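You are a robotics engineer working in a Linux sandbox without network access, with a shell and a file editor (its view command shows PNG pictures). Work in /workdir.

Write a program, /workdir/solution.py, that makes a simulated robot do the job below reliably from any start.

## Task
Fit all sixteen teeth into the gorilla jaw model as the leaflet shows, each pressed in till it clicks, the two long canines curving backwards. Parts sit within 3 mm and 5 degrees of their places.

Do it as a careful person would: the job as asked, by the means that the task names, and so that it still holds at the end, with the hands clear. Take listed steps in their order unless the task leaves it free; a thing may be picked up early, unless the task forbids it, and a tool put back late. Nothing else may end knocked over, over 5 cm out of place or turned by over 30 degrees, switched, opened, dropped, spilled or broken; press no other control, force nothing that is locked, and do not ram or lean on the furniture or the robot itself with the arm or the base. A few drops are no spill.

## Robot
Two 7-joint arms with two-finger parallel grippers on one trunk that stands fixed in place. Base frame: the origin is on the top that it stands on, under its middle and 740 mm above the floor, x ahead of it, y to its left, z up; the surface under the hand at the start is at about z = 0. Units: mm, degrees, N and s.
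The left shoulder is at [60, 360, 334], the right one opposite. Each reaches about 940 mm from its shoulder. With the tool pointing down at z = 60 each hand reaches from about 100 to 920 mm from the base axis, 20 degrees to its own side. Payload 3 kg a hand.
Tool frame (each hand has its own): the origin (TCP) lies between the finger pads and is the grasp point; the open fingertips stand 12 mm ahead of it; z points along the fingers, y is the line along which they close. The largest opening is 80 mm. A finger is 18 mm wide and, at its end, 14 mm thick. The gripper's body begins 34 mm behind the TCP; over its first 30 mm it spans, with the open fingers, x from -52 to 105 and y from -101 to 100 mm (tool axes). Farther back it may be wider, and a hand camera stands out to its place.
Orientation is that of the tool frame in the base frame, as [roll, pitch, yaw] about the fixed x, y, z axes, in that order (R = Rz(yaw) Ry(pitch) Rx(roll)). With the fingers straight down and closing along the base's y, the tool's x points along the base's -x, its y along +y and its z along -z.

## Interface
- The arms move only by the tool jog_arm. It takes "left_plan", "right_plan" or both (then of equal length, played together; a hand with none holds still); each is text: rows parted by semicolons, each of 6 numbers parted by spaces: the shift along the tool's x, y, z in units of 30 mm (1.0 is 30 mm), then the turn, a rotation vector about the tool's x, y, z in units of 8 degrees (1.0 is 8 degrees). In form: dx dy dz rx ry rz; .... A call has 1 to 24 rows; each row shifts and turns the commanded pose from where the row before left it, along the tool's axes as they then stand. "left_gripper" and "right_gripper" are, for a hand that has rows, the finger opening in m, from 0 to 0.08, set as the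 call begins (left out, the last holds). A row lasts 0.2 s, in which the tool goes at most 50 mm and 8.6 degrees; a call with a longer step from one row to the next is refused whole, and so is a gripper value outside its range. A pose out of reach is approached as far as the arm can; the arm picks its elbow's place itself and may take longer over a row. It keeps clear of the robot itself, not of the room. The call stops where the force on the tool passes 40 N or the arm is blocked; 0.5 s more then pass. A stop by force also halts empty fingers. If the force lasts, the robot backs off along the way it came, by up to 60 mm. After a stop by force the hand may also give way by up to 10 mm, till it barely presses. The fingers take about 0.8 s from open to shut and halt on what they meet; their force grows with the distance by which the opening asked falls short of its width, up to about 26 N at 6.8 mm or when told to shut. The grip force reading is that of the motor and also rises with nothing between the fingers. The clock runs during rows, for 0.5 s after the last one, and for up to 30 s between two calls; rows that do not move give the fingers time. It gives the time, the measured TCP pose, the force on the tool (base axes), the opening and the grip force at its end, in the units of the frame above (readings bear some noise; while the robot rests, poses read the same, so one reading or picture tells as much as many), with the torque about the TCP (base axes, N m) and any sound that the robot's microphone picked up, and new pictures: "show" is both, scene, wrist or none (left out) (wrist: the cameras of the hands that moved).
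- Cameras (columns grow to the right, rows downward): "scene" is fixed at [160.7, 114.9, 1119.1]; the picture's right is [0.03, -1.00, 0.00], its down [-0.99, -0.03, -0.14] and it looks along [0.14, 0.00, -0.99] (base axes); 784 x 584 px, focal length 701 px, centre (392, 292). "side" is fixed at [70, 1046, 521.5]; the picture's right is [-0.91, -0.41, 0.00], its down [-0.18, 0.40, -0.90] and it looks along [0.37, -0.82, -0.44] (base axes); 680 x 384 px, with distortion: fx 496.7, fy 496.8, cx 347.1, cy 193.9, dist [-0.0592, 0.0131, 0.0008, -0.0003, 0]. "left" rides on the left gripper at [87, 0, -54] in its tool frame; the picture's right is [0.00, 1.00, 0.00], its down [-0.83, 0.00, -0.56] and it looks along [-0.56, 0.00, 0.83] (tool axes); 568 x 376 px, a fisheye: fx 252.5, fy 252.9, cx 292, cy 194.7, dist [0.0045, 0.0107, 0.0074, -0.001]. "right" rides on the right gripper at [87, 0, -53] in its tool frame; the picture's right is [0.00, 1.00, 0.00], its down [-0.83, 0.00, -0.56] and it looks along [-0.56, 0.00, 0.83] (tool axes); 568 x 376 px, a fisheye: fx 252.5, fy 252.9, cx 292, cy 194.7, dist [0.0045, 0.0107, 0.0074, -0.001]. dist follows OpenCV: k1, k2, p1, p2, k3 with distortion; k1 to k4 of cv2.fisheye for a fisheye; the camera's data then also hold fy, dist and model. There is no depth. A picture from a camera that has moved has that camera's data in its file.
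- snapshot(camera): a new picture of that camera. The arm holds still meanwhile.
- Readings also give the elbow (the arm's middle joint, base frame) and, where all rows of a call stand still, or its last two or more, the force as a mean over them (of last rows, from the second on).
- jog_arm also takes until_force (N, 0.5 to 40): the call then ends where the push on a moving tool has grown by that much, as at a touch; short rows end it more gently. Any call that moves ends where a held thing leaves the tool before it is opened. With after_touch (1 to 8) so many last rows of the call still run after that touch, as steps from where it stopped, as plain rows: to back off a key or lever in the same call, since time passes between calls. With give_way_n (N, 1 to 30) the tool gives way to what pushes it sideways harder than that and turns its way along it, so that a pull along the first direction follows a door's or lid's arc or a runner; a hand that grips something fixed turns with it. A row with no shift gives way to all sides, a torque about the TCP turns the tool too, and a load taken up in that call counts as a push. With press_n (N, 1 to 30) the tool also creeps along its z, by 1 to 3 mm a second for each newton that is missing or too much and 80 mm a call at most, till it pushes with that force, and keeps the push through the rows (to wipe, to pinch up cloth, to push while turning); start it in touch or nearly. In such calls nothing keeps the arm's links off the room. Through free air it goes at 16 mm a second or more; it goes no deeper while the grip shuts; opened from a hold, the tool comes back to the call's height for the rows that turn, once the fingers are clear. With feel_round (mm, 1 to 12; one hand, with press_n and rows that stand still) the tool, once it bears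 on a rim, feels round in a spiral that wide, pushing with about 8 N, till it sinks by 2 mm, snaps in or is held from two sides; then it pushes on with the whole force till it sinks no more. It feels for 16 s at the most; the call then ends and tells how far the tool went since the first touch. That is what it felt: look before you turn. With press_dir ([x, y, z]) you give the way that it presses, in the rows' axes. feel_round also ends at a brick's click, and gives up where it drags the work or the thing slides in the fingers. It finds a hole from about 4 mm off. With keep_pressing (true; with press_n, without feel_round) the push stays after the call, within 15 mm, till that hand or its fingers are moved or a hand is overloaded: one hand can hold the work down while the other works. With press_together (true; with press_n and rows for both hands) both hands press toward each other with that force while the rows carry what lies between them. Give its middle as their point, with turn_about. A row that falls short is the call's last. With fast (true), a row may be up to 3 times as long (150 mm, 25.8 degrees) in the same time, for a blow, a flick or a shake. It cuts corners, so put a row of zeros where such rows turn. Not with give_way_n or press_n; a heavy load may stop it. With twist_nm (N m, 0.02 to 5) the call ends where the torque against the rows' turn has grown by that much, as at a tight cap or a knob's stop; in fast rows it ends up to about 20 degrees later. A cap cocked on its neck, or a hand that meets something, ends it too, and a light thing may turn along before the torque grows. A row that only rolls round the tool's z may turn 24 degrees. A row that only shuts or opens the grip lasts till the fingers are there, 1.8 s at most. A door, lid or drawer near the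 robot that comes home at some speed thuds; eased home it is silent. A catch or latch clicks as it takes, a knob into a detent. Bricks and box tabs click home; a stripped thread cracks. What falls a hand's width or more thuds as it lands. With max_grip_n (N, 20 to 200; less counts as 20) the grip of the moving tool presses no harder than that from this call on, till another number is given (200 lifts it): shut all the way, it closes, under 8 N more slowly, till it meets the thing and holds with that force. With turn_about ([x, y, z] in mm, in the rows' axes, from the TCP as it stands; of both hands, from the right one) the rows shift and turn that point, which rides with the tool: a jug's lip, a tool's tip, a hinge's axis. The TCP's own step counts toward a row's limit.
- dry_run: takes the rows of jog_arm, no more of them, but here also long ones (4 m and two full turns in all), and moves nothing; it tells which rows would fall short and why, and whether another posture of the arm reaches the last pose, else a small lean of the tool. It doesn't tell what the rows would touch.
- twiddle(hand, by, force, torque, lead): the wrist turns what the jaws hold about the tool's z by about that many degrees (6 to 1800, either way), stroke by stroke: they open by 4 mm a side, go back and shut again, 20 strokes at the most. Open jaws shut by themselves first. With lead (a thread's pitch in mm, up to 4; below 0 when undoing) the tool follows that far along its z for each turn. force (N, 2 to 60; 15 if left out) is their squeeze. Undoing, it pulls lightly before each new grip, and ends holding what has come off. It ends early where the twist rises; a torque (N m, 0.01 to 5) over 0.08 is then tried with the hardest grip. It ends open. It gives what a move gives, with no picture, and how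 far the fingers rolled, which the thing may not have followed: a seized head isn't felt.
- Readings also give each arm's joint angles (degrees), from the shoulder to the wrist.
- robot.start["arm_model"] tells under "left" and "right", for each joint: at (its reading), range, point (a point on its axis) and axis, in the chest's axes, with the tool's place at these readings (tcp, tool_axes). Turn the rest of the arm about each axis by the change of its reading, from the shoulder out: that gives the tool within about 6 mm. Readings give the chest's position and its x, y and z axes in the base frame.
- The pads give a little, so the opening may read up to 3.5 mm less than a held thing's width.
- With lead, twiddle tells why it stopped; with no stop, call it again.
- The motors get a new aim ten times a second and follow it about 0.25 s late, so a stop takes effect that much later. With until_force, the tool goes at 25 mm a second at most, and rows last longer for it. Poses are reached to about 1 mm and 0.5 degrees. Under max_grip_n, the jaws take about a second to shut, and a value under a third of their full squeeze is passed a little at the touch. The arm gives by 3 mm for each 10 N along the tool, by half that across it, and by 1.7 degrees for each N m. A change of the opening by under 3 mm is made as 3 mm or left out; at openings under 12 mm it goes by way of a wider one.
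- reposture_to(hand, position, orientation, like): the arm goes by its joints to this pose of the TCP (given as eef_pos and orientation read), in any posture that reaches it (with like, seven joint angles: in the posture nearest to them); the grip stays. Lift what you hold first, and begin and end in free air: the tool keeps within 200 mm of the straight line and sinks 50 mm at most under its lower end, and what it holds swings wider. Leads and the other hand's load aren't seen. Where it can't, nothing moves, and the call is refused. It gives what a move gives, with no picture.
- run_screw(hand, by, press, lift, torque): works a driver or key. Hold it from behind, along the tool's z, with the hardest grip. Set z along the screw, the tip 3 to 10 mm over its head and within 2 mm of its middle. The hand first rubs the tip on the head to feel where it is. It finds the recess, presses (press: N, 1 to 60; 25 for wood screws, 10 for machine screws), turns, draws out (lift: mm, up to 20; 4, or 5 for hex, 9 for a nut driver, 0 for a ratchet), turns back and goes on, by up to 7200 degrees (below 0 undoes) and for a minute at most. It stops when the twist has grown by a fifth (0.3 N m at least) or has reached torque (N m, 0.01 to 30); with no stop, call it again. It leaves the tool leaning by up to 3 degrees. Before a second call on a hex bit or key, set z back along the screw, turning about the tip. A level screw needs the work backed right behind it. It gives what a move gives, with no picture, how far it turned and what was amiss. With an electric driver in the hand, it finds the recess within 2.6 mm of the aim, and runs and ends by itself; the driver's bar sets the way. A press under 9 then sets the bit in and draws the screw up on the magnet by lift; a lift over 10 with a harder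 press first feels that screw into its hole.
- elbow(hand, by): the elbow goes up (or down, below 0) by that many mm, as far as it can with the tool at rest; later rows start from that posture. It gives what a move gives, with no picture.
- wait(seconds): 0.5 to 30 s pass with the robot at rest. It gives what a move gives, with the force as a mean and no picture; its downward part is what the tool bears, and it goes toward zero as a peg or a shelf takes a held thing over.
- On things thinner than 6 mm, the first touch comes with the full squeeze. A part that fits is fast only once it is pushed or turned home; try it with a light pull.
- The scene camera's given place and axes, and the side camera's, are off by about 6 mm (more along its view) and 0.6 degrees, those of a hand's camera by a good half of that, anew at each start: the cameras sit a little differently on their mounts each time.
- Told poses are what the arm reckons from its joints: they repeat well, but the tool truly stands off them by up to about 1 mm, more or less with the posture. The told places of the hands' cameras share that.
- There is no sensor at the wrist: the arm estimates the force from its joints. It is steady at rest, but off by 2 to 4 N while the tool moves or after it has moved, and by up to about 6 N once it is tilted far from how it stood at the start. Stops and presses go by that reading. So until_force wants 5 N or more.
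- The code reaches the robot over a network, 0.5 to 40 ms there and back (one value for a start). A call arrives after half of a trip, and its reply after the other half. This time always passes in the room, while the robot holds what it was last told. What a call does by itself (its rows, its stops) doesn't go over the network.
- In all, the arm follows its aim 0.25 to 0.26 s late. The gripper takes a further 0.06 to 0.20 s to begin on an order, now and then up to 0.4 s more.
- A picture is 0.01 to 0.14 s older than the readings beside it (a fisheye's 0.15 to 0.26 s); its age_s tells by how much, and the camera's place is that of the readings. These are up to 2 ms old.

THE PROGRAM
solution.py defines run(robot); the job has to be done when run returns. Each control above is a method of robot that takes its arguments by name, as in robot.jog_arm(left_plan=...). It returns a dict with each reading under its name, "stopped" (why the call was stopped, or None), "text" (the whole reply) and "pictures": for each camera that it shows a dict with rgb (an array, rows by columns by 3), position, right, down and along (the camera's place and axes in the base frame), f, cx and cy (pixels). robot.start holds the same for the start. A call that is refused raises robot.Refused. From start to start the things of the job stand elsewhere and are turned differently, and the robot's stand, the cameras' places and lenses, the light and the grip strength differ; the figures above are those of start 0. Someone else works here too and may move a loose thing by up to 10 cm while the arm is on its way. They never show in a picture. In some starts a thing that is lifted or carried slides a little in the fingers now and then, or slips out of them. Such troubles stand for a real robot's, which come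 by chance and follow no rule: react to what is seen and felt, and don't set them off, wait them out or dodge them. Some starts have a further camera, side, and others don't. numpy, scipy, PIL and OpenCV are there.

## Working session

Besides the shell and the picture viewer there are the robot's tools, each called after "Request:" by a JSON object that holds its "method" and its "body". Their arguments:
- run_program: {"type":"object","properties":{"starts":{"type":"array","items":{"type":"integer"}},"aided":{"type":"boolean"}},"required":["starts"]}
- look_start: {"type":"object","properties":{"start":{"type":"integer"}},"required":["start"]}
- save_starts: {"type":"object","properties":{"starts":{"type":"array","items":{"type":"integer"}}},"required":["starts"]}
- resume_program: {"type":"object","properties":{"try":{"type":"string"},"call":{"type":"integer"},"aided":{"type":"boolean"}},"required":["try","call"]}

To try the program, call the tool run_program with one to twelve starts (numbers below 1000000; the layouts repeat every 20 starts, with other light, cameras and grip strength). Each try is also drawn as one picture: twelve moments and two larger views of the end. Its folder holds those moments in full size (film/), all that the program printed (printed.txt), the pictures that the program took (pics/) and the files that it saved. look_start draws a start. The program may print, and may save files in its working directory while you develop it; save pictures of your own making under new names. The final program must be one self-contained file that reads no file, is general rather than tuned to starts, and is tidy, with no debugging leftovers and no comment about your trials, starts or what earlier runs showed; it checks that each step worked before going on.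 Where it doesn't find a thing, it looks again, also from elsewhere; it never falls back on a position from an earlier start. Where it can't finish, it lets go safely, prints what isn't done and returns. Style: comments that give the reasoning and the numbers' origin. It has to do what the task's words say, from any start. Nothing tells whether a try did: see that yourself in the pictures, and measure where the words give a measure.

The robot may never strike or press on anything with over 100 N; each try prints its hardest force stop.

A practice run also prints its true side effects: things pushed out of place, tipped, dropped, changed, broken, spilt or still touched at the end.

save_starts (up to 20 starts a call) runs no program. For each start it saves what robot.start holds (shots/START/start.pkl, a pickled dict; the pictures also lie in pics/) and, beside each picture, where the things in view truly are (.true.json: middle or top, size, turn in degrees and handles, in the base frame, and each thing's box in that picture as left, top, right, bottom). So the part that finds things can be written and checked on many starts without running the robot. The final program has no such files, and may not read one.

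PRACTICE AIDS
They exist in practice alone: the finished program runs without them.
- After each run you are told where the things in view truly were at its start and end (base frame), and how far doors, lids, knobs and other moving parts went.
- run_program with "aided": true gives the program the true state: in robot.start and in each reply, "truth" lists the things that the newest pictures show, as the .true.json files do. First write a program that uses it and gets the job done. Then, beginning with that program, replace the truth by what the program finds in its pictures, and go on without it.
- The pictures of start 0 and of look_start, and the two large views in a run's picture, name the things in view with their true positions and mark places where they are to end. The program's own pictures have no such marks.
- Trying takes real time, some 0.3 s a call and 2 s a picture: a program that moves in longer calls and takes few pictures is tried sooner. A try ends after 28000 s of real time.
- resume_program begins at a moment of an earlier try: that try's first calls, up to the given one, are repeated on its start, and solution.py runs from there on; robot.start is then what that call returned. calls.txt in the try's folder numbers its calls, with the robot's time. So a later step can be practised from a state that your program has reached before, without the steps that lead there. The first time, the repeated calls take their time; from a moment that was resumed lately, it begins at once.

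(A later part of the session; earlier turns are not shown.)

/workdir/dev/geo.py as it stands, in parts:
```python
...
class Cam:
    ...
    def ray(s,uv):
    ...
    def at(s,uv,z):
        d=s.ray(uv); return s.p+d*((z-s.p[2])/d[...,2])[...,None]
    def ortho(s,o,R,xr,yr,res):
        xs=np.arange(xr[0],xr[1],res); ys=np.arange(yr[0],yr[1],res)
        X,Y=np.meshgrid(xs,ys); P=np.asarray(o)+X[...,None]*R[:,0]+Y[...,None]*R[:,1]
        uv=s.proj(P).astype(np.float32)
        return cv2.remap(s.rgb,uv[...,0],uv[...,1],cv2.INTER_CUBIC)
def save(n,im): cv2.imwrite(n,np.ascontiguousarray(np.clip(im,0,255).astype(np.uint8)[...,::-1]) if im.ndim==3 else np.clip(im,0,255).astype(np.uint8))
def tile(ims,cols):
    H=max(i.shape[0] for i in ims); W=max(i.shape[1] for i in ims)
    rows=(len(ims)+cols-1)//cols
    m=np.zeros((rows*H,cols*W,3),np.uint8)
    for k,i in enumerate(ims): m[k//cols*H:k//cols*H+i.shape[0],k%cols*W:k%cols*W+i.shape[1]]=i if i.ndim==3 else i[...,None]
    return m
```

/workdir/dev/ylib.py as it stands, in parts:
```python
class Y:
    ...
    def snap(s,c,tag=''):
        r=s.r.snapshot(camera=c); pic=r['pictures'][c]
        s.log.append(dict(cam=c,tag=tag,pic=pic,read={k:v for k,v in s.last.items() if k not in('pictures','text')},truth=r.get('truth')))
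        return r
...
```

```bash
cd /workdir; cut -c1-330 runs/005_start0/printed.txt | head -60; ls runs/005_start0/pics | head -40
```

```text
  1.8 right rep [ 449.7 -400.5  299.9] err [-0.3 -0.5 -0.1] [ 0.3 -0.1  0.3] F [1.8, 0.4, -0.6] gap 80.0 0.0  {}
tool [[0.08, -0.99, 0.08], [-0.7, -0.11, -0.7], [0.71, 0.0, -0.71]]
  3.4 left rep [335.6 528.1 117.9] err [-0.1 -0.4 -0.3] [-0.1 -0.2  0.1] F [1.1, 1.3, -0.9] gap 80.0 0.0  {}
  4.3 left go [335.3 528.8  37.5] err [-0.4  0.3 -0.7] [-0.1  0.1 -0.2] F [1.0, 0.3, -0.9] gap 41.9 0.2  {}
    TRUE before molar tooth [339.0, 498.0, 12.0] -173.0 70
  5.6 left go [338.3 507.   16.8] err [ 0.2 -0.4 -0.2] [-0.   0.1  0. ] F [1.7, 0.4, -0.6] gap 41.9 0.2  {}
    TRUE at molar tooth [339.0, 498.0, 12.0] -173.0 70
  7.8 left shut [338.3 507.   16.7] err [ 0.2 -0.4 -0.3] [-0.   0.1  0. ] F [1.7, 0.6, -0.6] gap 24.8 26.2  {}
    TRUE shut molar tooth [340.0, 498.0, 12.0] -173.0 70
  8.9 left go [337.6 507.4 117.1] err [-0.5 -0.   0.1] [ 0.1  0.2 -0. ] F [1.6, 1.0, -0.5] gap 24.8 26.1  {}
    TRUE lifted molar tooth [339.0, 498.0, 113.0] -173.0 70
0 False 0.0 [  97.  -41. -122.  169.   28.  -33.  -75.]
180 True 7.4810599875382735 [ 74.  71. -72. 143.  67.  71. 112.]
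 14.1 left rep [394.1 461.5 118.9] err [ 0.5 -0.5  0.4] [ 0.   0.  -0.3] F [0.6, 0.7, -0.3] gap 24.8 26.1  {}
 15.0 left go [393.8 462.1  63. ] err [ 0.2  0.1 -0.5] [-0.  -0.1 -0.2] F [-0.2, 0.2, 0.6] gap 24.8 25.9  {}
    TRUE over molar tooth [394.0, 462.0, 54.0] -102.0 1
 16.8 left go [392.8 462.1  47.7] err [-0.8  0.1  6.2] [-0.  -0.1 -0.2] F [-1.3, 1.0, -0.1] gap 24.8 26.1 STOP stopped in row 6 (left hand): the force on the tool changed by as much as was asked; the commanded pose now lies on the row's line, as far along as the tool got {}
    TEXT time_s: 16.8 | left_eef_pos: [392.8, 462.1, 47.7] | left_orientation: [-180.0, 24.3, -11.7] | left_contact_force: [-1.3, 1.0, -0.1] | left_moment: [-0.22, -0.29, 0.19] | left_finger_gap: 24.8 | left_gripper_force: 26.1 | left_joint angles: [72.1, 63.0, -71.3, 144.3, 61.4, 65.1, 114.1] | left_elbow: [225.1, 105.2, 453.9]
    TRUE in molar tooth [393.0, 462.0, 38.0] -102.0 0
 18.5 left go [393.9 462.2  47.5] err [ 1.1  0.1 -0.2] [0. 0. 0.] F [-1.1, 1.1, -0.2] gap 39.7 0.0  {}
    TRUE open molar tooth [392.0, 461.0, 28.0] -103.0 0
 19.2 left go [409.3 458.8  84.2] err [ 0.3 -0.   0.1] [-0.  -0.1  0. ] F [0.4, 0.6, 0.1] gap 39.7 0.0  {}
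    TRUE away molar tooth [392.0, 461.0, 28.0] -103.0 0
 20.2 left go [409.7 458.8 134.9] err [ 0.7 -0.   0.8] [-0.  -0.2  0. ] F [0.5, -0.6, 0.2] gap 39.7 0.1  {}
 21.5 left rep [392.2 462.5 121.2] err [ 0.3  0.1 -0.4] [ 0.1 -0.  -0.2] F [-0.3, -0.7, -0.6] gap 39.7 0.0  {}
 22.4 left go [391.7 462.9  71.7] err [-0.2  0.5  0.1] [ 0.1 -0.  -0.3] F [0.4, -0.6, 0.1] gap 45.0 0.0  {}
    TRUE top molar tooth [392.0, 461.0, 28.0] -103.0 0
 23.5 left go [391.3 462.4  41.7] err [-0.6  0.   0.1] [ 0.2 -0.  -0.2] F [0.7, -0.1, -0.6] gap 45.0 0.0  {}
 25.6 left shut [391.3 462.4  41.4] err [-0.6  0.  -0.2] [ 0.1 -0.   0.3] F [1.2, -0.2, -0.8] gap 24.8 26.7  {}
    TRUE shut2 molar tooth [392.0, 462.0, 28.0] -103.0 0
 27.3 left go [391.3 462.7 162.2] err [-0.6  0.3  0.6] [ 0.2 -0.   0.3] F [0.6, -0.1, -0.3] gap 24.8 26.0  {}
    TRUE lift2 molar tooth [391.0, 462.0, 149.0] -103.0 0
 33.4 left rep [220.6  81.  163.4] err [ 0.3 -0.1  0.1] [0.  0.  0.2] F [0.2, 0.5, -1.0] gap 24.8 25.2  {}
 34.5 left go [220.3  80.9  87.1] err [-0.  -0.2 -0.2] [ 0.  -0.3  0.1] F [1.2, -0.2, -0.3] gap 24.8 26.2  {}
    TRUE over2 molar tooth [221.0, 81.0, 74.0] 97.0 1
 36.3 left go [219.8  81.5  73.1] err [-0.5  0.4 15.8] [0.1 0.2 0.2] F [0.7, -1.0, 0.1] gap 24.8 26.5 STOP stopped in row 7 (left hand): the force on the tool changed by as much as was asked; the commanded pose now lies on the row's line, as far along as the tool got {}
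    TEXT time_s: 36.3 | left_eef_pos: [219.8, 81.5, 73.1] | left_orientation: [179.9, -0.2, -170.8] | left_contact_force: [0.7, -1.0, 0.1] | left_moment: [0.22, 0.07, 0.12] | left_finger_gap: 24.8 | left_gripper_force: 26.5 | left_joint angles: [-0.2, 3.9, 54.8, 168.7, -18.7, 9.7, 82.3] | left_elbow: [128.9, 293.2, 646.1] | righ
    TRUE touch molar tooth [220.0, 81.0, 60.0] 98.0 3
 38.2 left press 8 [219.6  80.9  67.1] err [-0.2 -0.6 -6. ] [ 0.  -0.2 -0.1] F [-4.8, 3.1, 11.0] gap 24.8 26.2  {}
    TEXT time_s: 38.2 | left_eef_pos: [219.6, 80.9, 67.1] | left_orientation: [179.9, 0.0, -170.9] | left_contact_force: [-4.8, 3.1, 11.0] | left_mean force: [-3.62, 0.92, 5.33] | left_moment: [0.17, 0.15, 0.21] | left_finger_gap: 24.8 | left_gripper_force: 26.2 | left_joint angles: [5.9, 6.3, 46.1, 167.7, -29.3, 9.3, 89.9] | le
    TRUE pressed molar tooth [220.0, 80.0, 54.0] 97.0 4
 40.2 left press 14 [218.9  80.9  66. ] err [-0.7  0.  -1.1] [-0.   0.1  0. ] F [-2.5, -0.1, 0.6] gap 24.5 26.2  {'heard': 'snap'}
    TEXT time_s: 40.2 | left_eef_pos: [218.9, 80.9, 66.0] | left_orientation: [179.9, -0.1, -170.9] | left_contact_force: [-2.5, -0.1, 0.6] | left_mean force: [-4.96, 2.73, 10.25] | left_moment: [0.15, 0.09, 0.32] | left_finger_gap: 24.5 | left_gripper_force: 26.2 | left_joint angles: [6.7, 6.6, 45.0, 167.6, -30.4, 9.2, 90.8] | 
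    TRUE pressed molar tooth [220.0, 81.0, 52.0] 98.0 0
 42.1 left press 20 [219.2  81.1  64.5] err [ 0.3  0.2 -1.5] [ 0.1 -0.1 -0. ] F [-4.8, 3.3, 20.6] gap 24.5 26.1  {}
    TEXT time_s: 42.1 | left_eef_pos: [219.2, 81.1, 64.5] | left_orientation: [179.8, 0.0, -170.9] | left_contact_force: [-4.8, 3.3, 20.6] | left_mean force: [-5.5, 3.85, 18.9] | left_moment: [0.29, 0.13, 0.28] | left_finger_gap: 24.5 | left_gripper_force: 26.1 | left_joint angles: [8.3, 7.1, 42.9, 167.2, -32.6, 9.1, 92.3] | lef
    TRUE pressed molar tooth [220.0, 81.0, 52.0] 98.0 0
 43.2 left press 28 [219.2  81.2  64.3] err [ 0.   0.1 -0.2] [-0.1  0.1  0. ] F [0.3, -0.7, -0.7] gap 24.5 26.1 STOP stopped in row 3 (left hand): the force on the tool passed its limit at 62 N (the readings are from after the stop); the commanded pose is now the measured one {}
    TEXT time_s: 43.2 | left_eef_pos: [219.2, 81.2, 64.3] | left_orientation: [179.9, -0.1, -170.9] | left_contact_force: [0.3, -0.7, -0.7] | left_mean force: [-7.44, 6.04, 29.96] | left_moment: [0.31, 0.01, 0.22] | left_finger_gap: 24.5 | left_gripper_force: 26.1 | left_joint angles: [8.4, 7.2, 42.7, 167.3, -32.6, 9.0, 92.3] | 
    TRUE pressed molar tooth [220.0, 81.0, 52.0] 98.0 0
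 44.7 left go [219.1  81.2  64.3] err [-0.1  0.   0. ] [0. 0. 0.] F [0.3, 0.1, 0.8] gap 44.6 0.1  {}
 46.1 left go [220.   81.2 102.9] err [-0.3  0.1 -0.4] [ 0.2 -0.2 -0.2] F [-0.7, 0.0, -0.7] gap 44.6 0.1  {}
    TRUE done molar tooth [220.0, 81.0, 52.0] 98.0 0
 47.2 left go [220.   80.7 183.5] err [-0.3 -0.4  0.2] [-0.   0.1 -0.2] F [-0.2, 0.9, -1.0] gap 44.6 0.0  {}
tool [[-0.49, -0.72, -0.49], [-0.51, 0.69, -0.51], [0.71, 0.0, -0.71]]
 49.8 left rep [533.9 289.  118.1] err [ 0.3  0.2 -0.1] [ 0.   0.1 -0.1] F [0.7, 1.8, -0.8] gap 44.6 0.1  {}
 50.7 left go [533.4 288.9  38.5] err [-0.2  0.1  0.3] [-0.1  0.1 -0. ] F [1.5, 0.9, 0.9] gap 38.4 0.1  {}
    TRUE before premolar tooth [511.0, 264.0, 10.0] 136.0 78
 52.0 left go [518.9 273.7  16.7] err [-0.   0.2 -0.3] [ 0.  0. -0.] F [1.0, 0.6, -0.1] gap 38.4 0.1  {}
    TRUE at premolar tooth [511.0, 264.0, 10.0] 136.0 78
000_left.json
000_left.png
000_right.json
000_right.png
000_scene.json
000_scene.png
000_side.json
000_side.png
004_left.json
004_left.png
007_left.json
007_left.png
009_left.json
009_left.png
011_left.json
011_left.png
015_left.json
015_left.png
017_left.json
017_left.png
019_left.json
019_left.png
022_left.json
022_left.png
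026_left.json
026_left.png
030_left.json
030_left.png
032_left.json
032_left.png
036_left.json
036_left.png
038_left.json
038_left.png
040_left.json
040_left.png
043_left.json
043_left.png
045_left.json
045_left.png
```

```bash
cd /workdir/dev; cat mont.py; python mont.py ../v/a.png 3 0.9 $(for n in 004 009 011 015 017 022 026 030 032 036 038 040 043 045; do echo ../runs/005_start0/pics/${n}_left.png; done) 
```

```text
import sys, cv2, numpy as np
# mont.py out cols scale files...
out=sys.argv[1]; cols=int(sys.argv[2]); sc=float(sys.argv[3])
ims=[]
for f in sys.argv[4:]:
    crop=None
    if ':' in f: f,c=f.split(':'); crop=[int(x) for x in c.split(',')]
    im=cv2.imread(f)
    if crop: im=im[crop[1]:crop[3],crop[0]:crop[2]]
    im=cv2.resize(im,None,fx=sc,fy=sc,interpolation=cv2.INTER_CUBIC if sc>1 else cv2.INTER_AREA)
    cv2.putText(im,f.split('/')[-1][:-4],(3,12),0,0.45,(0,255,255),1)
    ims.append(im)
H=max(i.shape[0] for i in ims); W=max(i.shape[1] for i in ims)
rows=(len(ims)+cols-1)//cols
m=np.zeros((rows*H,cols*W,3),np.uint8)
for k,i in enumerate(ims): m[k//cols*H:k//cols*H+i.shape[0],k%cols*W:k%cols*W+i.shape[1]]=i
cv2.imwrite(out,m)
```

View /workdir/v/a.png

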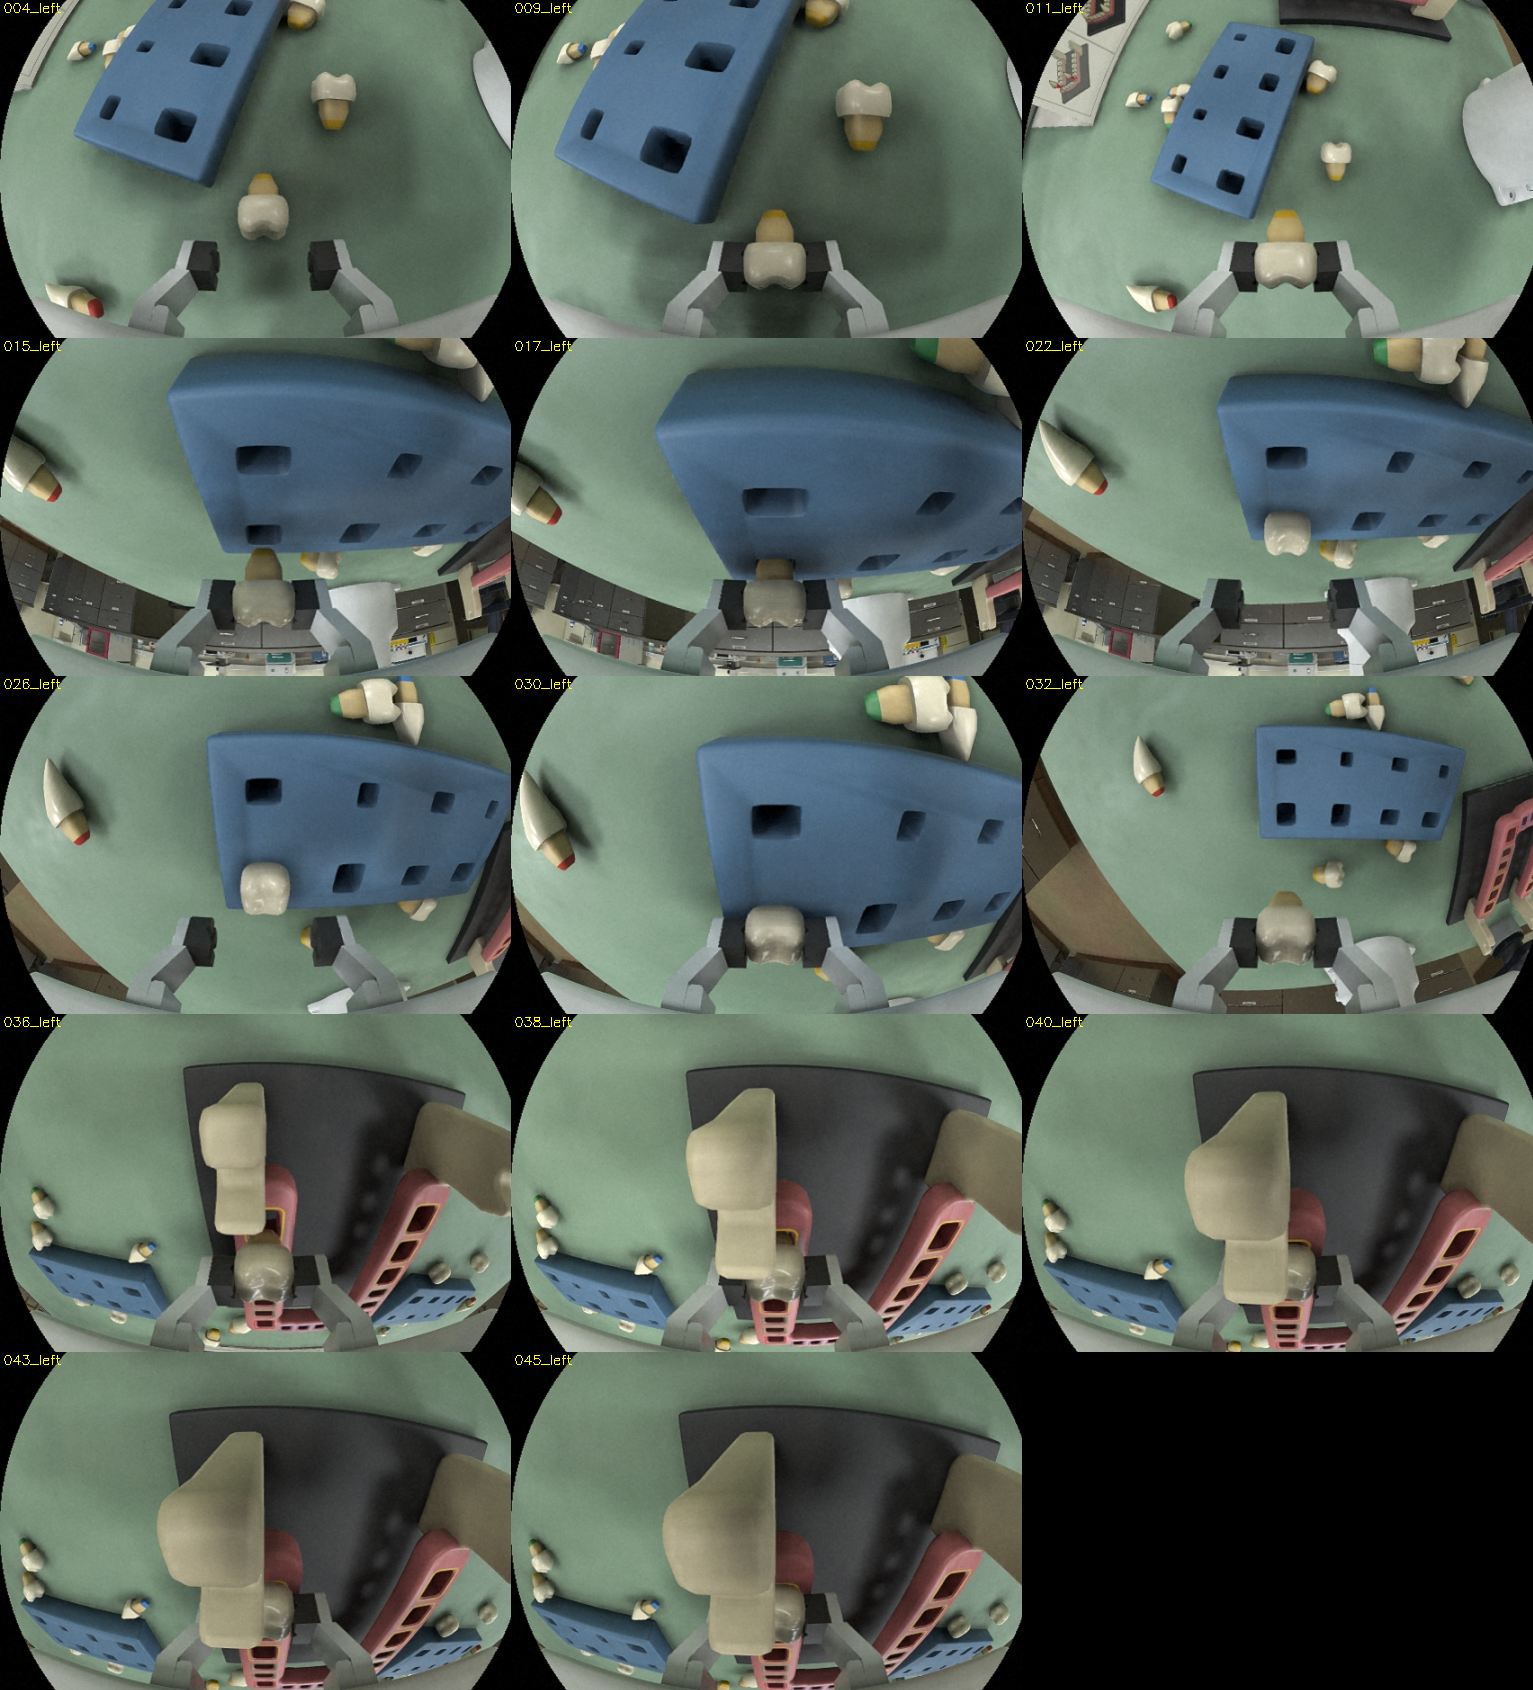

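```bash
cd /workdir; ls runs/005_start0 runs/005_start0/film; python -c "
from PIL import Image
import glob
for f in sorted(glob.glob('runs/005_start0/film/*'))[-3:]+['runs/005_start0/film.png']: print(f,Image.open(f).size)"; cd dev; cat > t6.py <<'EOF'
from geo import *
ims=[]
for n in range(20):
    s=pickle.load(open(f'../shots/{n}/start.pkl','rb')); c=Cam(s['pictures']['scene'])
    im=c.ortho([0,0,0],np.array([[0,-1,0],[-1,0,0],[0,0,1.]]),(-750,750),(-1000,150),4)
    for x in (600,700): cv2.line(im,(0,(1000-x)//4),(375,(1000-x)//4),(255,0,0),1)
    cv2.putText(im,str(n),(3,14),0,.5,(255,255,0),1); ims.append(im)
save('../v/a.png',tile(ims,4))
EOF
python t6.py
```

```text
runs/005_start0:
calls.txt
film
film.png
log.pkl
pics
printed.txt
solution.py

runs/005_start0/film:
00_0s.png
01_6s.png
02_14s.png
03_14s.png
04_19s.png
05_26s.png
06_33s.png
07_40s.png
08_46s.png
09_46s.png
10_52s.png
11_55s.png
runs/005_start0/film/09_46s.png (640, 400)
runs/005_start0/film/10_52s.png (640, 400)
runs/005_start0/film/11_55s.png (640, 400)
runs/005_start0/film.png (1280, 1000)
```

View /workdir/v/a.png

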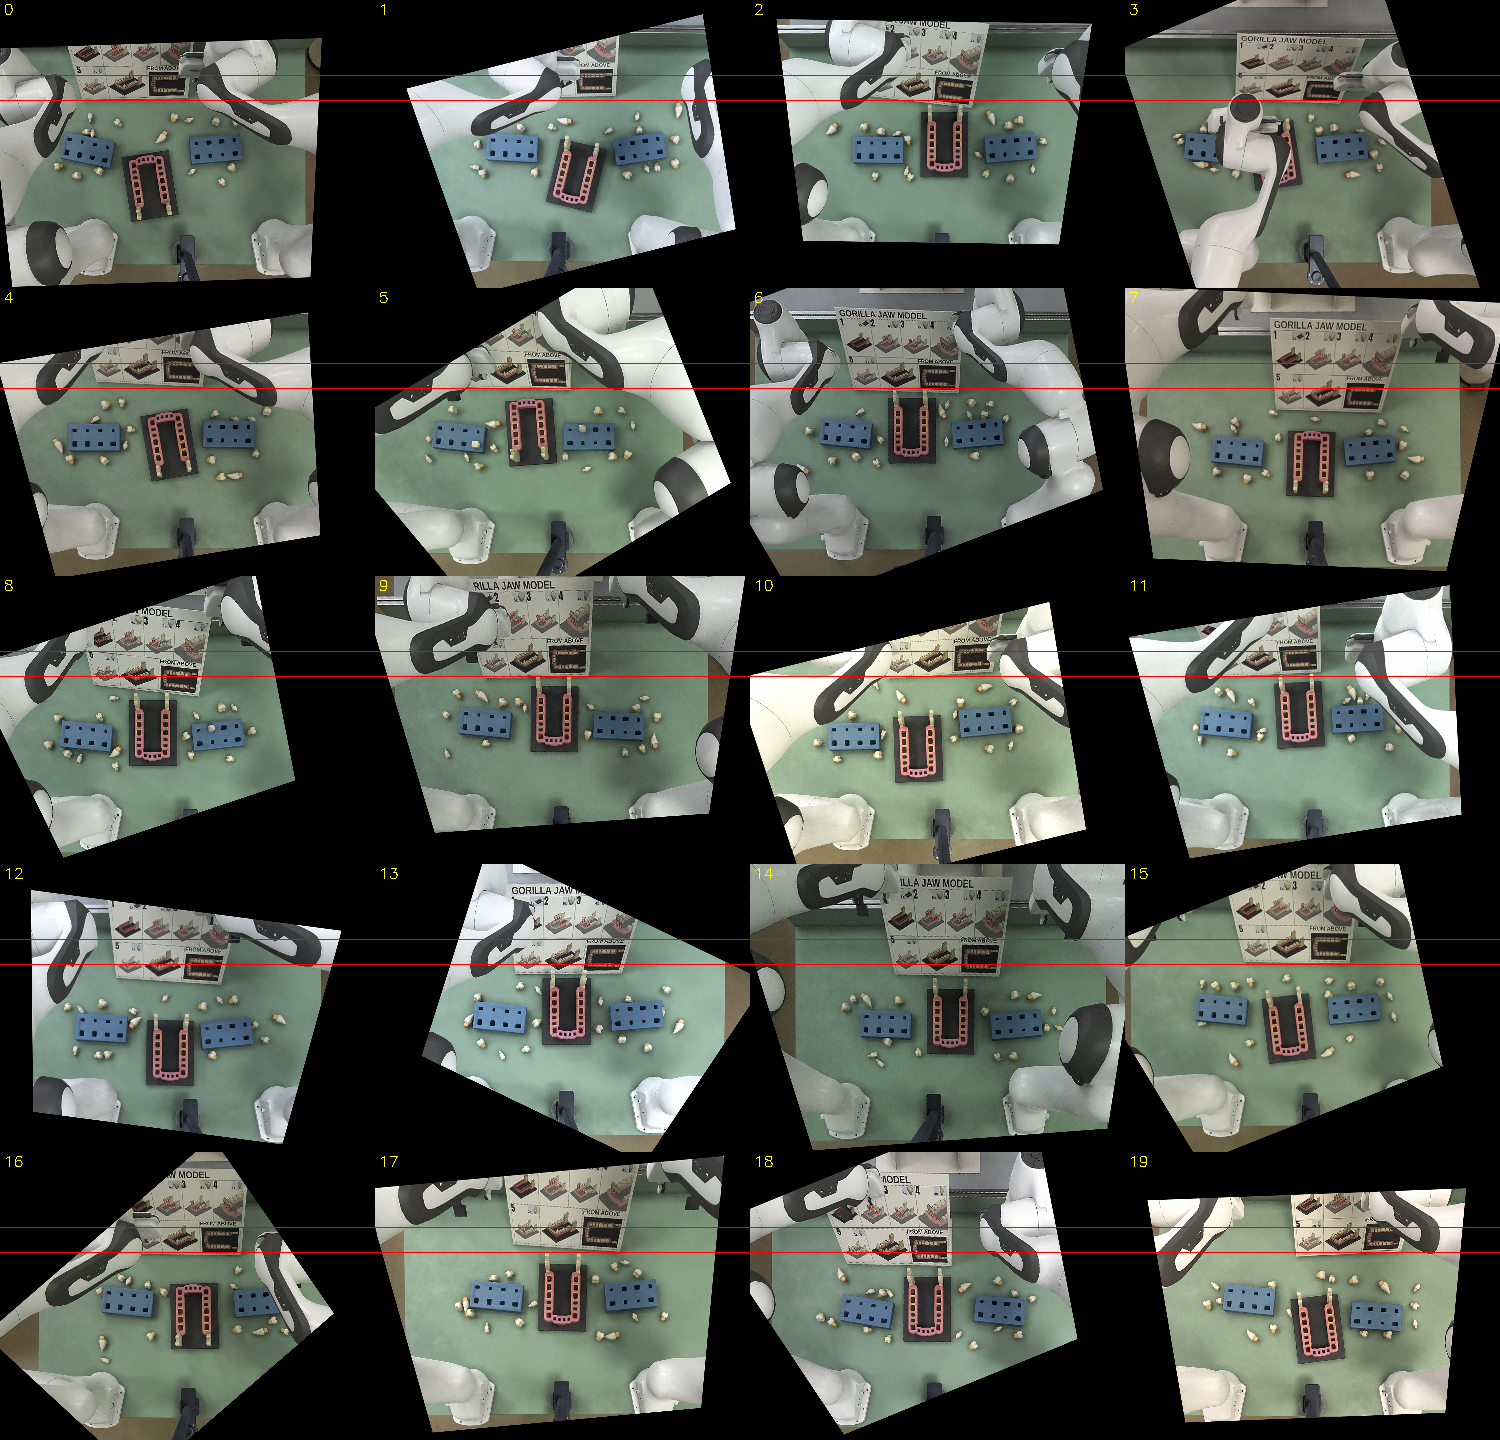

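```bash
cd /workdir/dev; ls ../shots/*/pics/000_side.png; python mont.py ../v/a.png 2 1.0 ../shots/0/pics/000_side.png ../shots/7/pics/000_scene.png ../shots/14/pics/000_scene.png ../runs/005_start0/film/08_46s.png
```

```text
../shots/0/pics/000_side.png
../shots/1/pics/000_side.png
../shots/10/pics/000_side.png
../shots/11/pics/000_side.png
../shots/12/pics/000_side.png
../shots/13/pics/000_side.png
../shots/14/pics/000_side.png
../shots/15/pics/000_side.png
../shots/16/pics/000_side.png
../shots/17/pics/000_side.png
../shots/18/pics/000_side.png
../shots/19/pics/000_side.png
../shots/2/pics/000_side.png
../shots/3/pics/000_side.png
../shots/4/pics/000_side.png
../shots/5/pics/000_side.png
../shots/6/pics/000_side.png
../shots/7/pics/000_side.png
../shots/8/pics/000_side.png
../shots/9/pics/000_side.png
```

View /workdir/v/a.png

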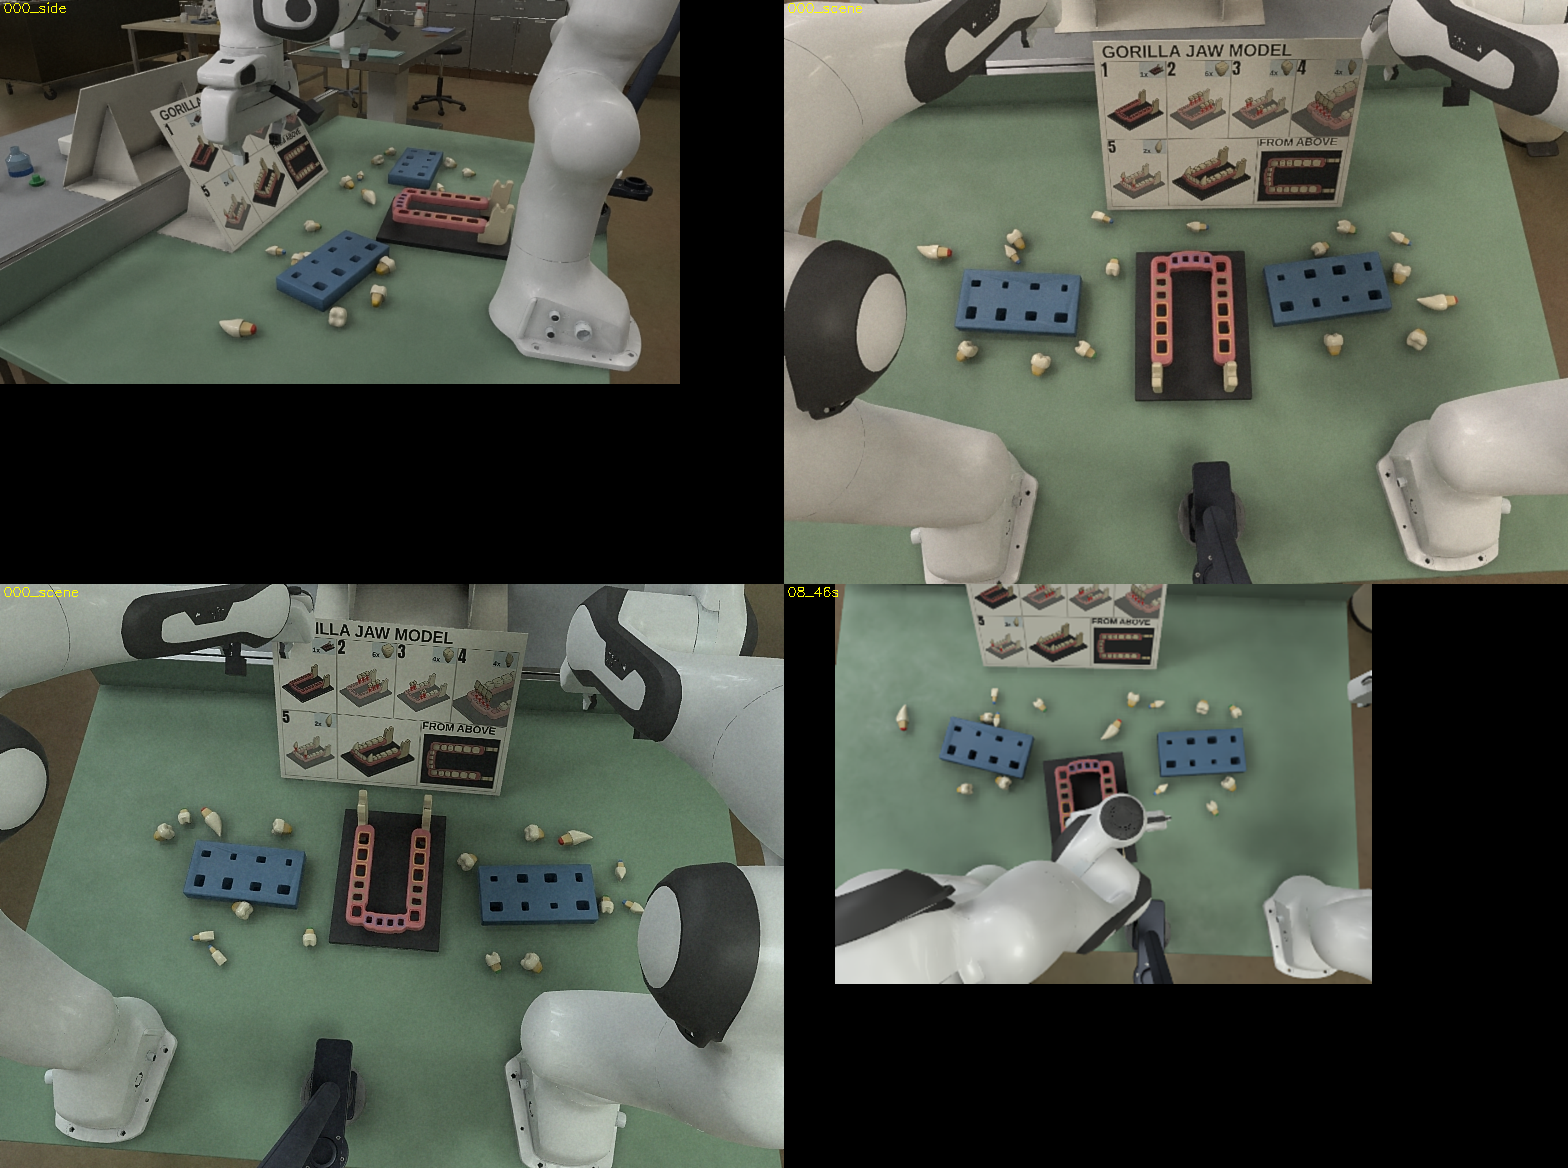

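```bash
cd /workdir/dev; cat > t7.py <<'EOF'
from geo import *
for n,b,t,post,wall in((7,[(1105-784,210),(1343-784,207)],[(1093-784,40),(1362-784,38)],[(1193-784,463),(1228-784,463),(1180-784,510),(1243-784,510)],[(1000-784,108),(1420-784,110)]),(14,[(281,777-584),(499,794-584)],[(273,618-584),(527,632-584)],[(314,1040-584),(351,1040-584),(308,1090-584),(367,1090-584)],[(150,688-584),(560,712-584)])):
    s=pickle.load(open(f'../shots/{n}/start.pkl','rb')); c=Cam(s['pictures']['scene'])
    B=c.at(np.array(b),0); w=np.linalg.norm(B[0]-B[1]); print(c.p,B,w)
    for z in range(120,260,20): T=c.at(np.array(t),z); print(z,np.linalg.norm(T[0]-T[1]).round(),T.mean(0)-B.mean(0))
    print('post',c.at(np.array(post),0),'wall',c.at(np.array(wall),0))
c=Cam(pickle.load(open(f'../shots/0/start.pkl','rb'))['pictures']['side']); s0=Cam(pickle.load(open(f'../shots/0/start.pkl','rb'))['pictures']['scene'])
B=c.at(np.array([[233,251],[329,170]]),0); print(B)
d=c.ray(np.array([150,112.])); u=(B[0]-B[1])/np.linalg.norm(B[0]-B[1]); print(c.p+d*((B[0]-c.p)@u/(d@u))-B[0])
EOF
python t7.py
```

```text
[ -12.5   47.9 1085.9] [[ 514.779  152.094    0.   ]
 [ 502.005 -274.525    0.   ]] 426.8100990457875
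120 471.0 [268.743 -15.912 120.   ]
140 462.0 [252.393 -13.323 140.   ]
160 452.0 [236.042 -10.734 160.   ]
180 442.0 [219.692  -8.145 180.   ]
200 432.0 [203.342  -5.556 200.   ]
220 422.0 [186.992  -2.968 220.   ]
240 413.0 [170.641  -0.379 240.   ]
post [[ 68.211  17.493   0.   ]
 [ 65.788 -37.753   0.   ]
 [ -1.411  41.24    0.   ]
 [ -5.677 -56.071   0.   ]] wall [[ 736.277  348.61     0.   ]
 [ 697.066 -445.053    0.   ]]
[ -46.1  -86.1 1044.5] [[ 560.422  171.367    0.   ]
 [ 554.154 -244.292    0.   ]] 415.70631302762047
120 480.0 [277.428   1.677 120.   ]
140 470.0 [258.373   0.567 140.   ]
160 459.0 [239.318  -0.543 160.   ]
180 449.0 [220.263  -1.653 180.   ]
200 439.0 [201.208  -2.763 200.   ]
220 428.0 [182.153  -3.874 220.   ]
240 418.0 [163.098  -4.984 240.   ]
post [[ 77.995  49.726   0.   ]
 [ 82.418 -10.032   0.   ]
 [  0.994  49.936   0.   ]
 [  7.848 -42.675   0.   ]] wall [[ 747.431  466.081    0.   ]
 [ 749.948 -363.923    0.   ]]
[[612.649 388.237   0.   ]
 [620.709 -50.409   0.   ]]
[150.253   2.761 261.077]
```

```bash
cd /workdir/dev; python - <<'EOF'
import pickle,numpy as np
np.set_printoptions(precision=2,suppress=True,linewidth=200)
s=pickle.load(open('../shots/0/start.pkl','rb'))
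print([k for k in s])
m=s['arm_model']['left']
for k in m: print(k,np.array(m[k]).tolist())
for n in range(20):
    s=pickle.load(open(f'../shots/{n}/start.pkl','rb'))
    print(n,s['left_eef_pos'],s['left_orientation'],s['right_eef_pos'],s['right_orientation'],s['left_joint angles'],s['chest position'])
EOF
sed -n 1,12p ../runs/005_start0/calls.txt | cut -c1-200
```

```text
['stopped', 'text', 'time_s', 'left_eef_pos', 'left_orientation', 'left_contact_force', 'left_moment', 'left_finger_gap', 'left_gripper_force', 'left_joint angles', 'left_elbow', 'right_eef_pos', 'right_orientation', 'right_contact_force', 'right_moment', 'right_finger_gap', 'right_gripper_force', 'right_joint angles', 'right_elbow', 'chest position', 'chest axes', 'pictures', 'arm_model']
at [-11.92, -11.14, -0.3, 144.08, -0.18, 47.2, -11.98]
range [[-164.0, 164.0], [-99.0, 99.0], [-164.0, 164.0], [6.0, 174.0], [-164.0, 164.0], [-33.0, 179.0], [-209.0, 119.0]]
point [[60.0, 360.0, 0.0], [60.0, 360.0, 0.0], [0.3, 347.4, 310.1], [79.4, 364.5, 326.0], [409.1, 435.7, 124.8], [409.1, 435.7, 124.8], [494.9, 454.2, 17.6]]
axis [[0.0, 0.0, -1.0], [-0.2065, 0.9784, 0.0], [0.189, 0.0399, -0.9812], [-0.2115, 0.9774, -0.001], [-0.7156, -0.1542, 0.6813], [-0.2095, 0.9778, 0.0012], [0.0026, -0.0007, 1.0]]
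slides [False, False, False, False, False, False, False]
tcp [494.6, 454.3, -82.4]
tool_axes [[-1.0, -0.0019, 0.0026], [-0.0019, 1.0, 0.0007], [-0.0026, 0.0007, -1.0]]
0 [494.7, 454.3, 251.7] [180.0, -0.1, -179.9] [557.9, -48.2, 294.9] [-180.0, 0.1, -180.0] [-11.9, -11.1, -0.3, 144.1, -0.2, 47.2, -12.0] [-0.1, 0.0, 334.1]
1 [551.2, 16.1, 262.8] [-180.0, 0.0, -180.0] [480.3, -476.0, 310.5] [180.0, 0.0, 179.9] [31.3, 12.8, 3.9, 112.4, -1.0, 54.8, 35.7] [0.1, 0.1, 333.9]
2 [607.2, 200.1, 263.1] [180.0, 0.0, 180.0] [516.9, -343.0, 340.1] [180.0, 0.0, 179.9] [11.4, 8.1, 5.0, 119.0, -0.9, 53.0, 16.9] [-0.0, 0.0, 334.0]
3 [429.4, 281.9, 357.4] [180.0, 0.0, -180.0] [552.8, -86.1, 349.5] [-180.0, 0.0, 180.0] [8.2, -31.5, 3.4, 145.7, 1.9, 65.8, 10.2] [-0.0, -0.1, 333.9]
4 [564.7, 293.3, 324.4] [180.0, 0.0, 180.0] [561.1, -79.0, 292.5] [-180.0, 0.0, 180.0] [4.8, -6.0, 2.7, 126.8, 0.3, 59.2, 7.3] [0.0, 0.0, 334.0]
5 [486.6, 236.8, 302.8] [-180.0, 0.0, 180.0] [555.1, -104.2, 346.4] [-180.0, 0.0, 180.0] [8.3, -15.9, 7.6, 140.5, 2.5, 55.3, 14.1] [0.2, -0.1, 333.8]
6 [520.1, 379.7, 289.3] [-180.0, 0.0, -180.0] [624.7, -169.2, 288.4] [180.0, 0.0, -180.0] [-3.3, -11.9, 0.8, 138.7, 0.2, 53.2, -2.6] [-0.1, -0.2, 333.9]
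7 [611.6, 269.0, 359.4] [-180.0, 0.0, 180.0] [575.8, -324.8, 305.1] [-180.0, 0.0, 180.0] [5.9, 0.8, 3.5, 113.4, -0.1, 65.8, 9.4] [-0.0, 0.0, 334.2]
8 [535.8, 372.7, 307.5] [180.0, 0.0, -180.0] [581.9, -118.1, 356.9] [180.0, 0.0, 180.0] [-2.1, -10.6, 0.5, 134.5, 0.1, 56.1, -1.6] [0.1, 0.1, 334.0]
9 [553.8, 227.8, 278.2] [179.9, -0.1, 179.9] [602.9, -232.4, 351.6] [180.0, 0.0, 180.0] [9.9, -2.5, 5.0, 130.0, 0.2, 52.6, 14.8] [-0.1, -0.1, 334.0]
10 [520.3, 218.9, 304.7] [-180.0, 0.0, 180.0] [506.1, -218.1, 287.7] [-180.0, 0.1, 180.0] [10.6, -9.5, 6.3, 133.7, 1.3, 55.8, 16.1] [-0.1, 0.1, 334.0]
11 [605.8, 168.8, 356.3] [180.0, 0.0, -180.0] [490.1, -182.8, 358.5] [-180.0, 0.0, -180.0] [15.2, 4.2, 4.2, 109.6, -0.3, 66.2, 19.6] [-0.0, -0.1, 333.9]
12 [480.5, 377.6, 325.0] [180.0, 0.1, 179.9] [554.6, -77.3, 345.6] [180.0, 0.0, 180.0] [-3.2, -21.5, 0.7, 142.4, 0.3, 59.0, -2.7] [-0.0, -0.1, 334.0]
13 [545.0, 214.3, 260.5] [-180.0, 0.0, -179.9] [556.4, -307.9, 314.4] [-179.9, 0.0, -180.0] [11.3, -1.9, 5.4, 132.2, 0.2, 49.8, 16.6] [0.1, -0.0, 334.0]
14 [643.0, 172.3, 270.6] [-180.0, 0.0, 180.0] [536.9, -380.2, 323.1] [179.9, -0.2, 179.8] [12.6, 14.4, 5.6, 108.9, -1.7, 56.7, 19.0] [0.1, 0.2, 333.8]
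15 [541.5, 387.8, 359.5] [180.0, 0.0, 180.0] [591.7, -144.4, 332.0] [180.0, 0.0, -180.0] [-3.7, -12.4, 0.4, 128.3, 0.1, 64.0, -3.4] [0.0, -0.1, 333.9]
16 [523.7, 147.7, 293.9] [180.0, 0.0, 180.0] [455.3, -307.5, 327.3] [-180.0, 0.0, -180.0] [18.4, -4.0, 6.2, 129.1, 0.5, 54.8, 24.2] [-0.2, -0.0, 334.0]
17 [570.2, 246.5, 310.0] [180.0, 0.0, 180.0] [555.7, -314.4, 349.6] [-180.0, 0.1, -180.0] [7.7, -2.9, 4.8, 125.3, 0.3, 57.6, 12.3] [0.1, -0.0, 333.9]
18 [629.0, 227.8, 251.6] [-180.0, -0.1, 180.0] [498.6, -252.0, 272.4] [180.0, 0.0, -180.0] [8.7, 11.2, 4.6, 116.5, -1.0, 52.5, 13.8] [0.0, -0.2, 334.0]
19 [511.6, 276.4, 351.1] [-180.0, 0.0, -180.0] [580.1, -238.2, 284.3] [-180.0, 0.0, 180.0] [5.0, -16.1, 5.1, 133.3, 1.6, 62.7, 9.2] [-0.2, 0.2, 333.8]
1 1.8 s reposture_to
2 3.4 s reposture_to
3 4.3 s jog_arm
4 4.3 s snapshot
5 5.6 s jog_arm
6 5.6 s snapshot
7 7.8 s jog_arm
8 7.8 s snapshot
9 8.9 s jog_arm
10 8.9 s snapshot
11 14.1 s reposture_to
12 15.0 s jog_arm
```

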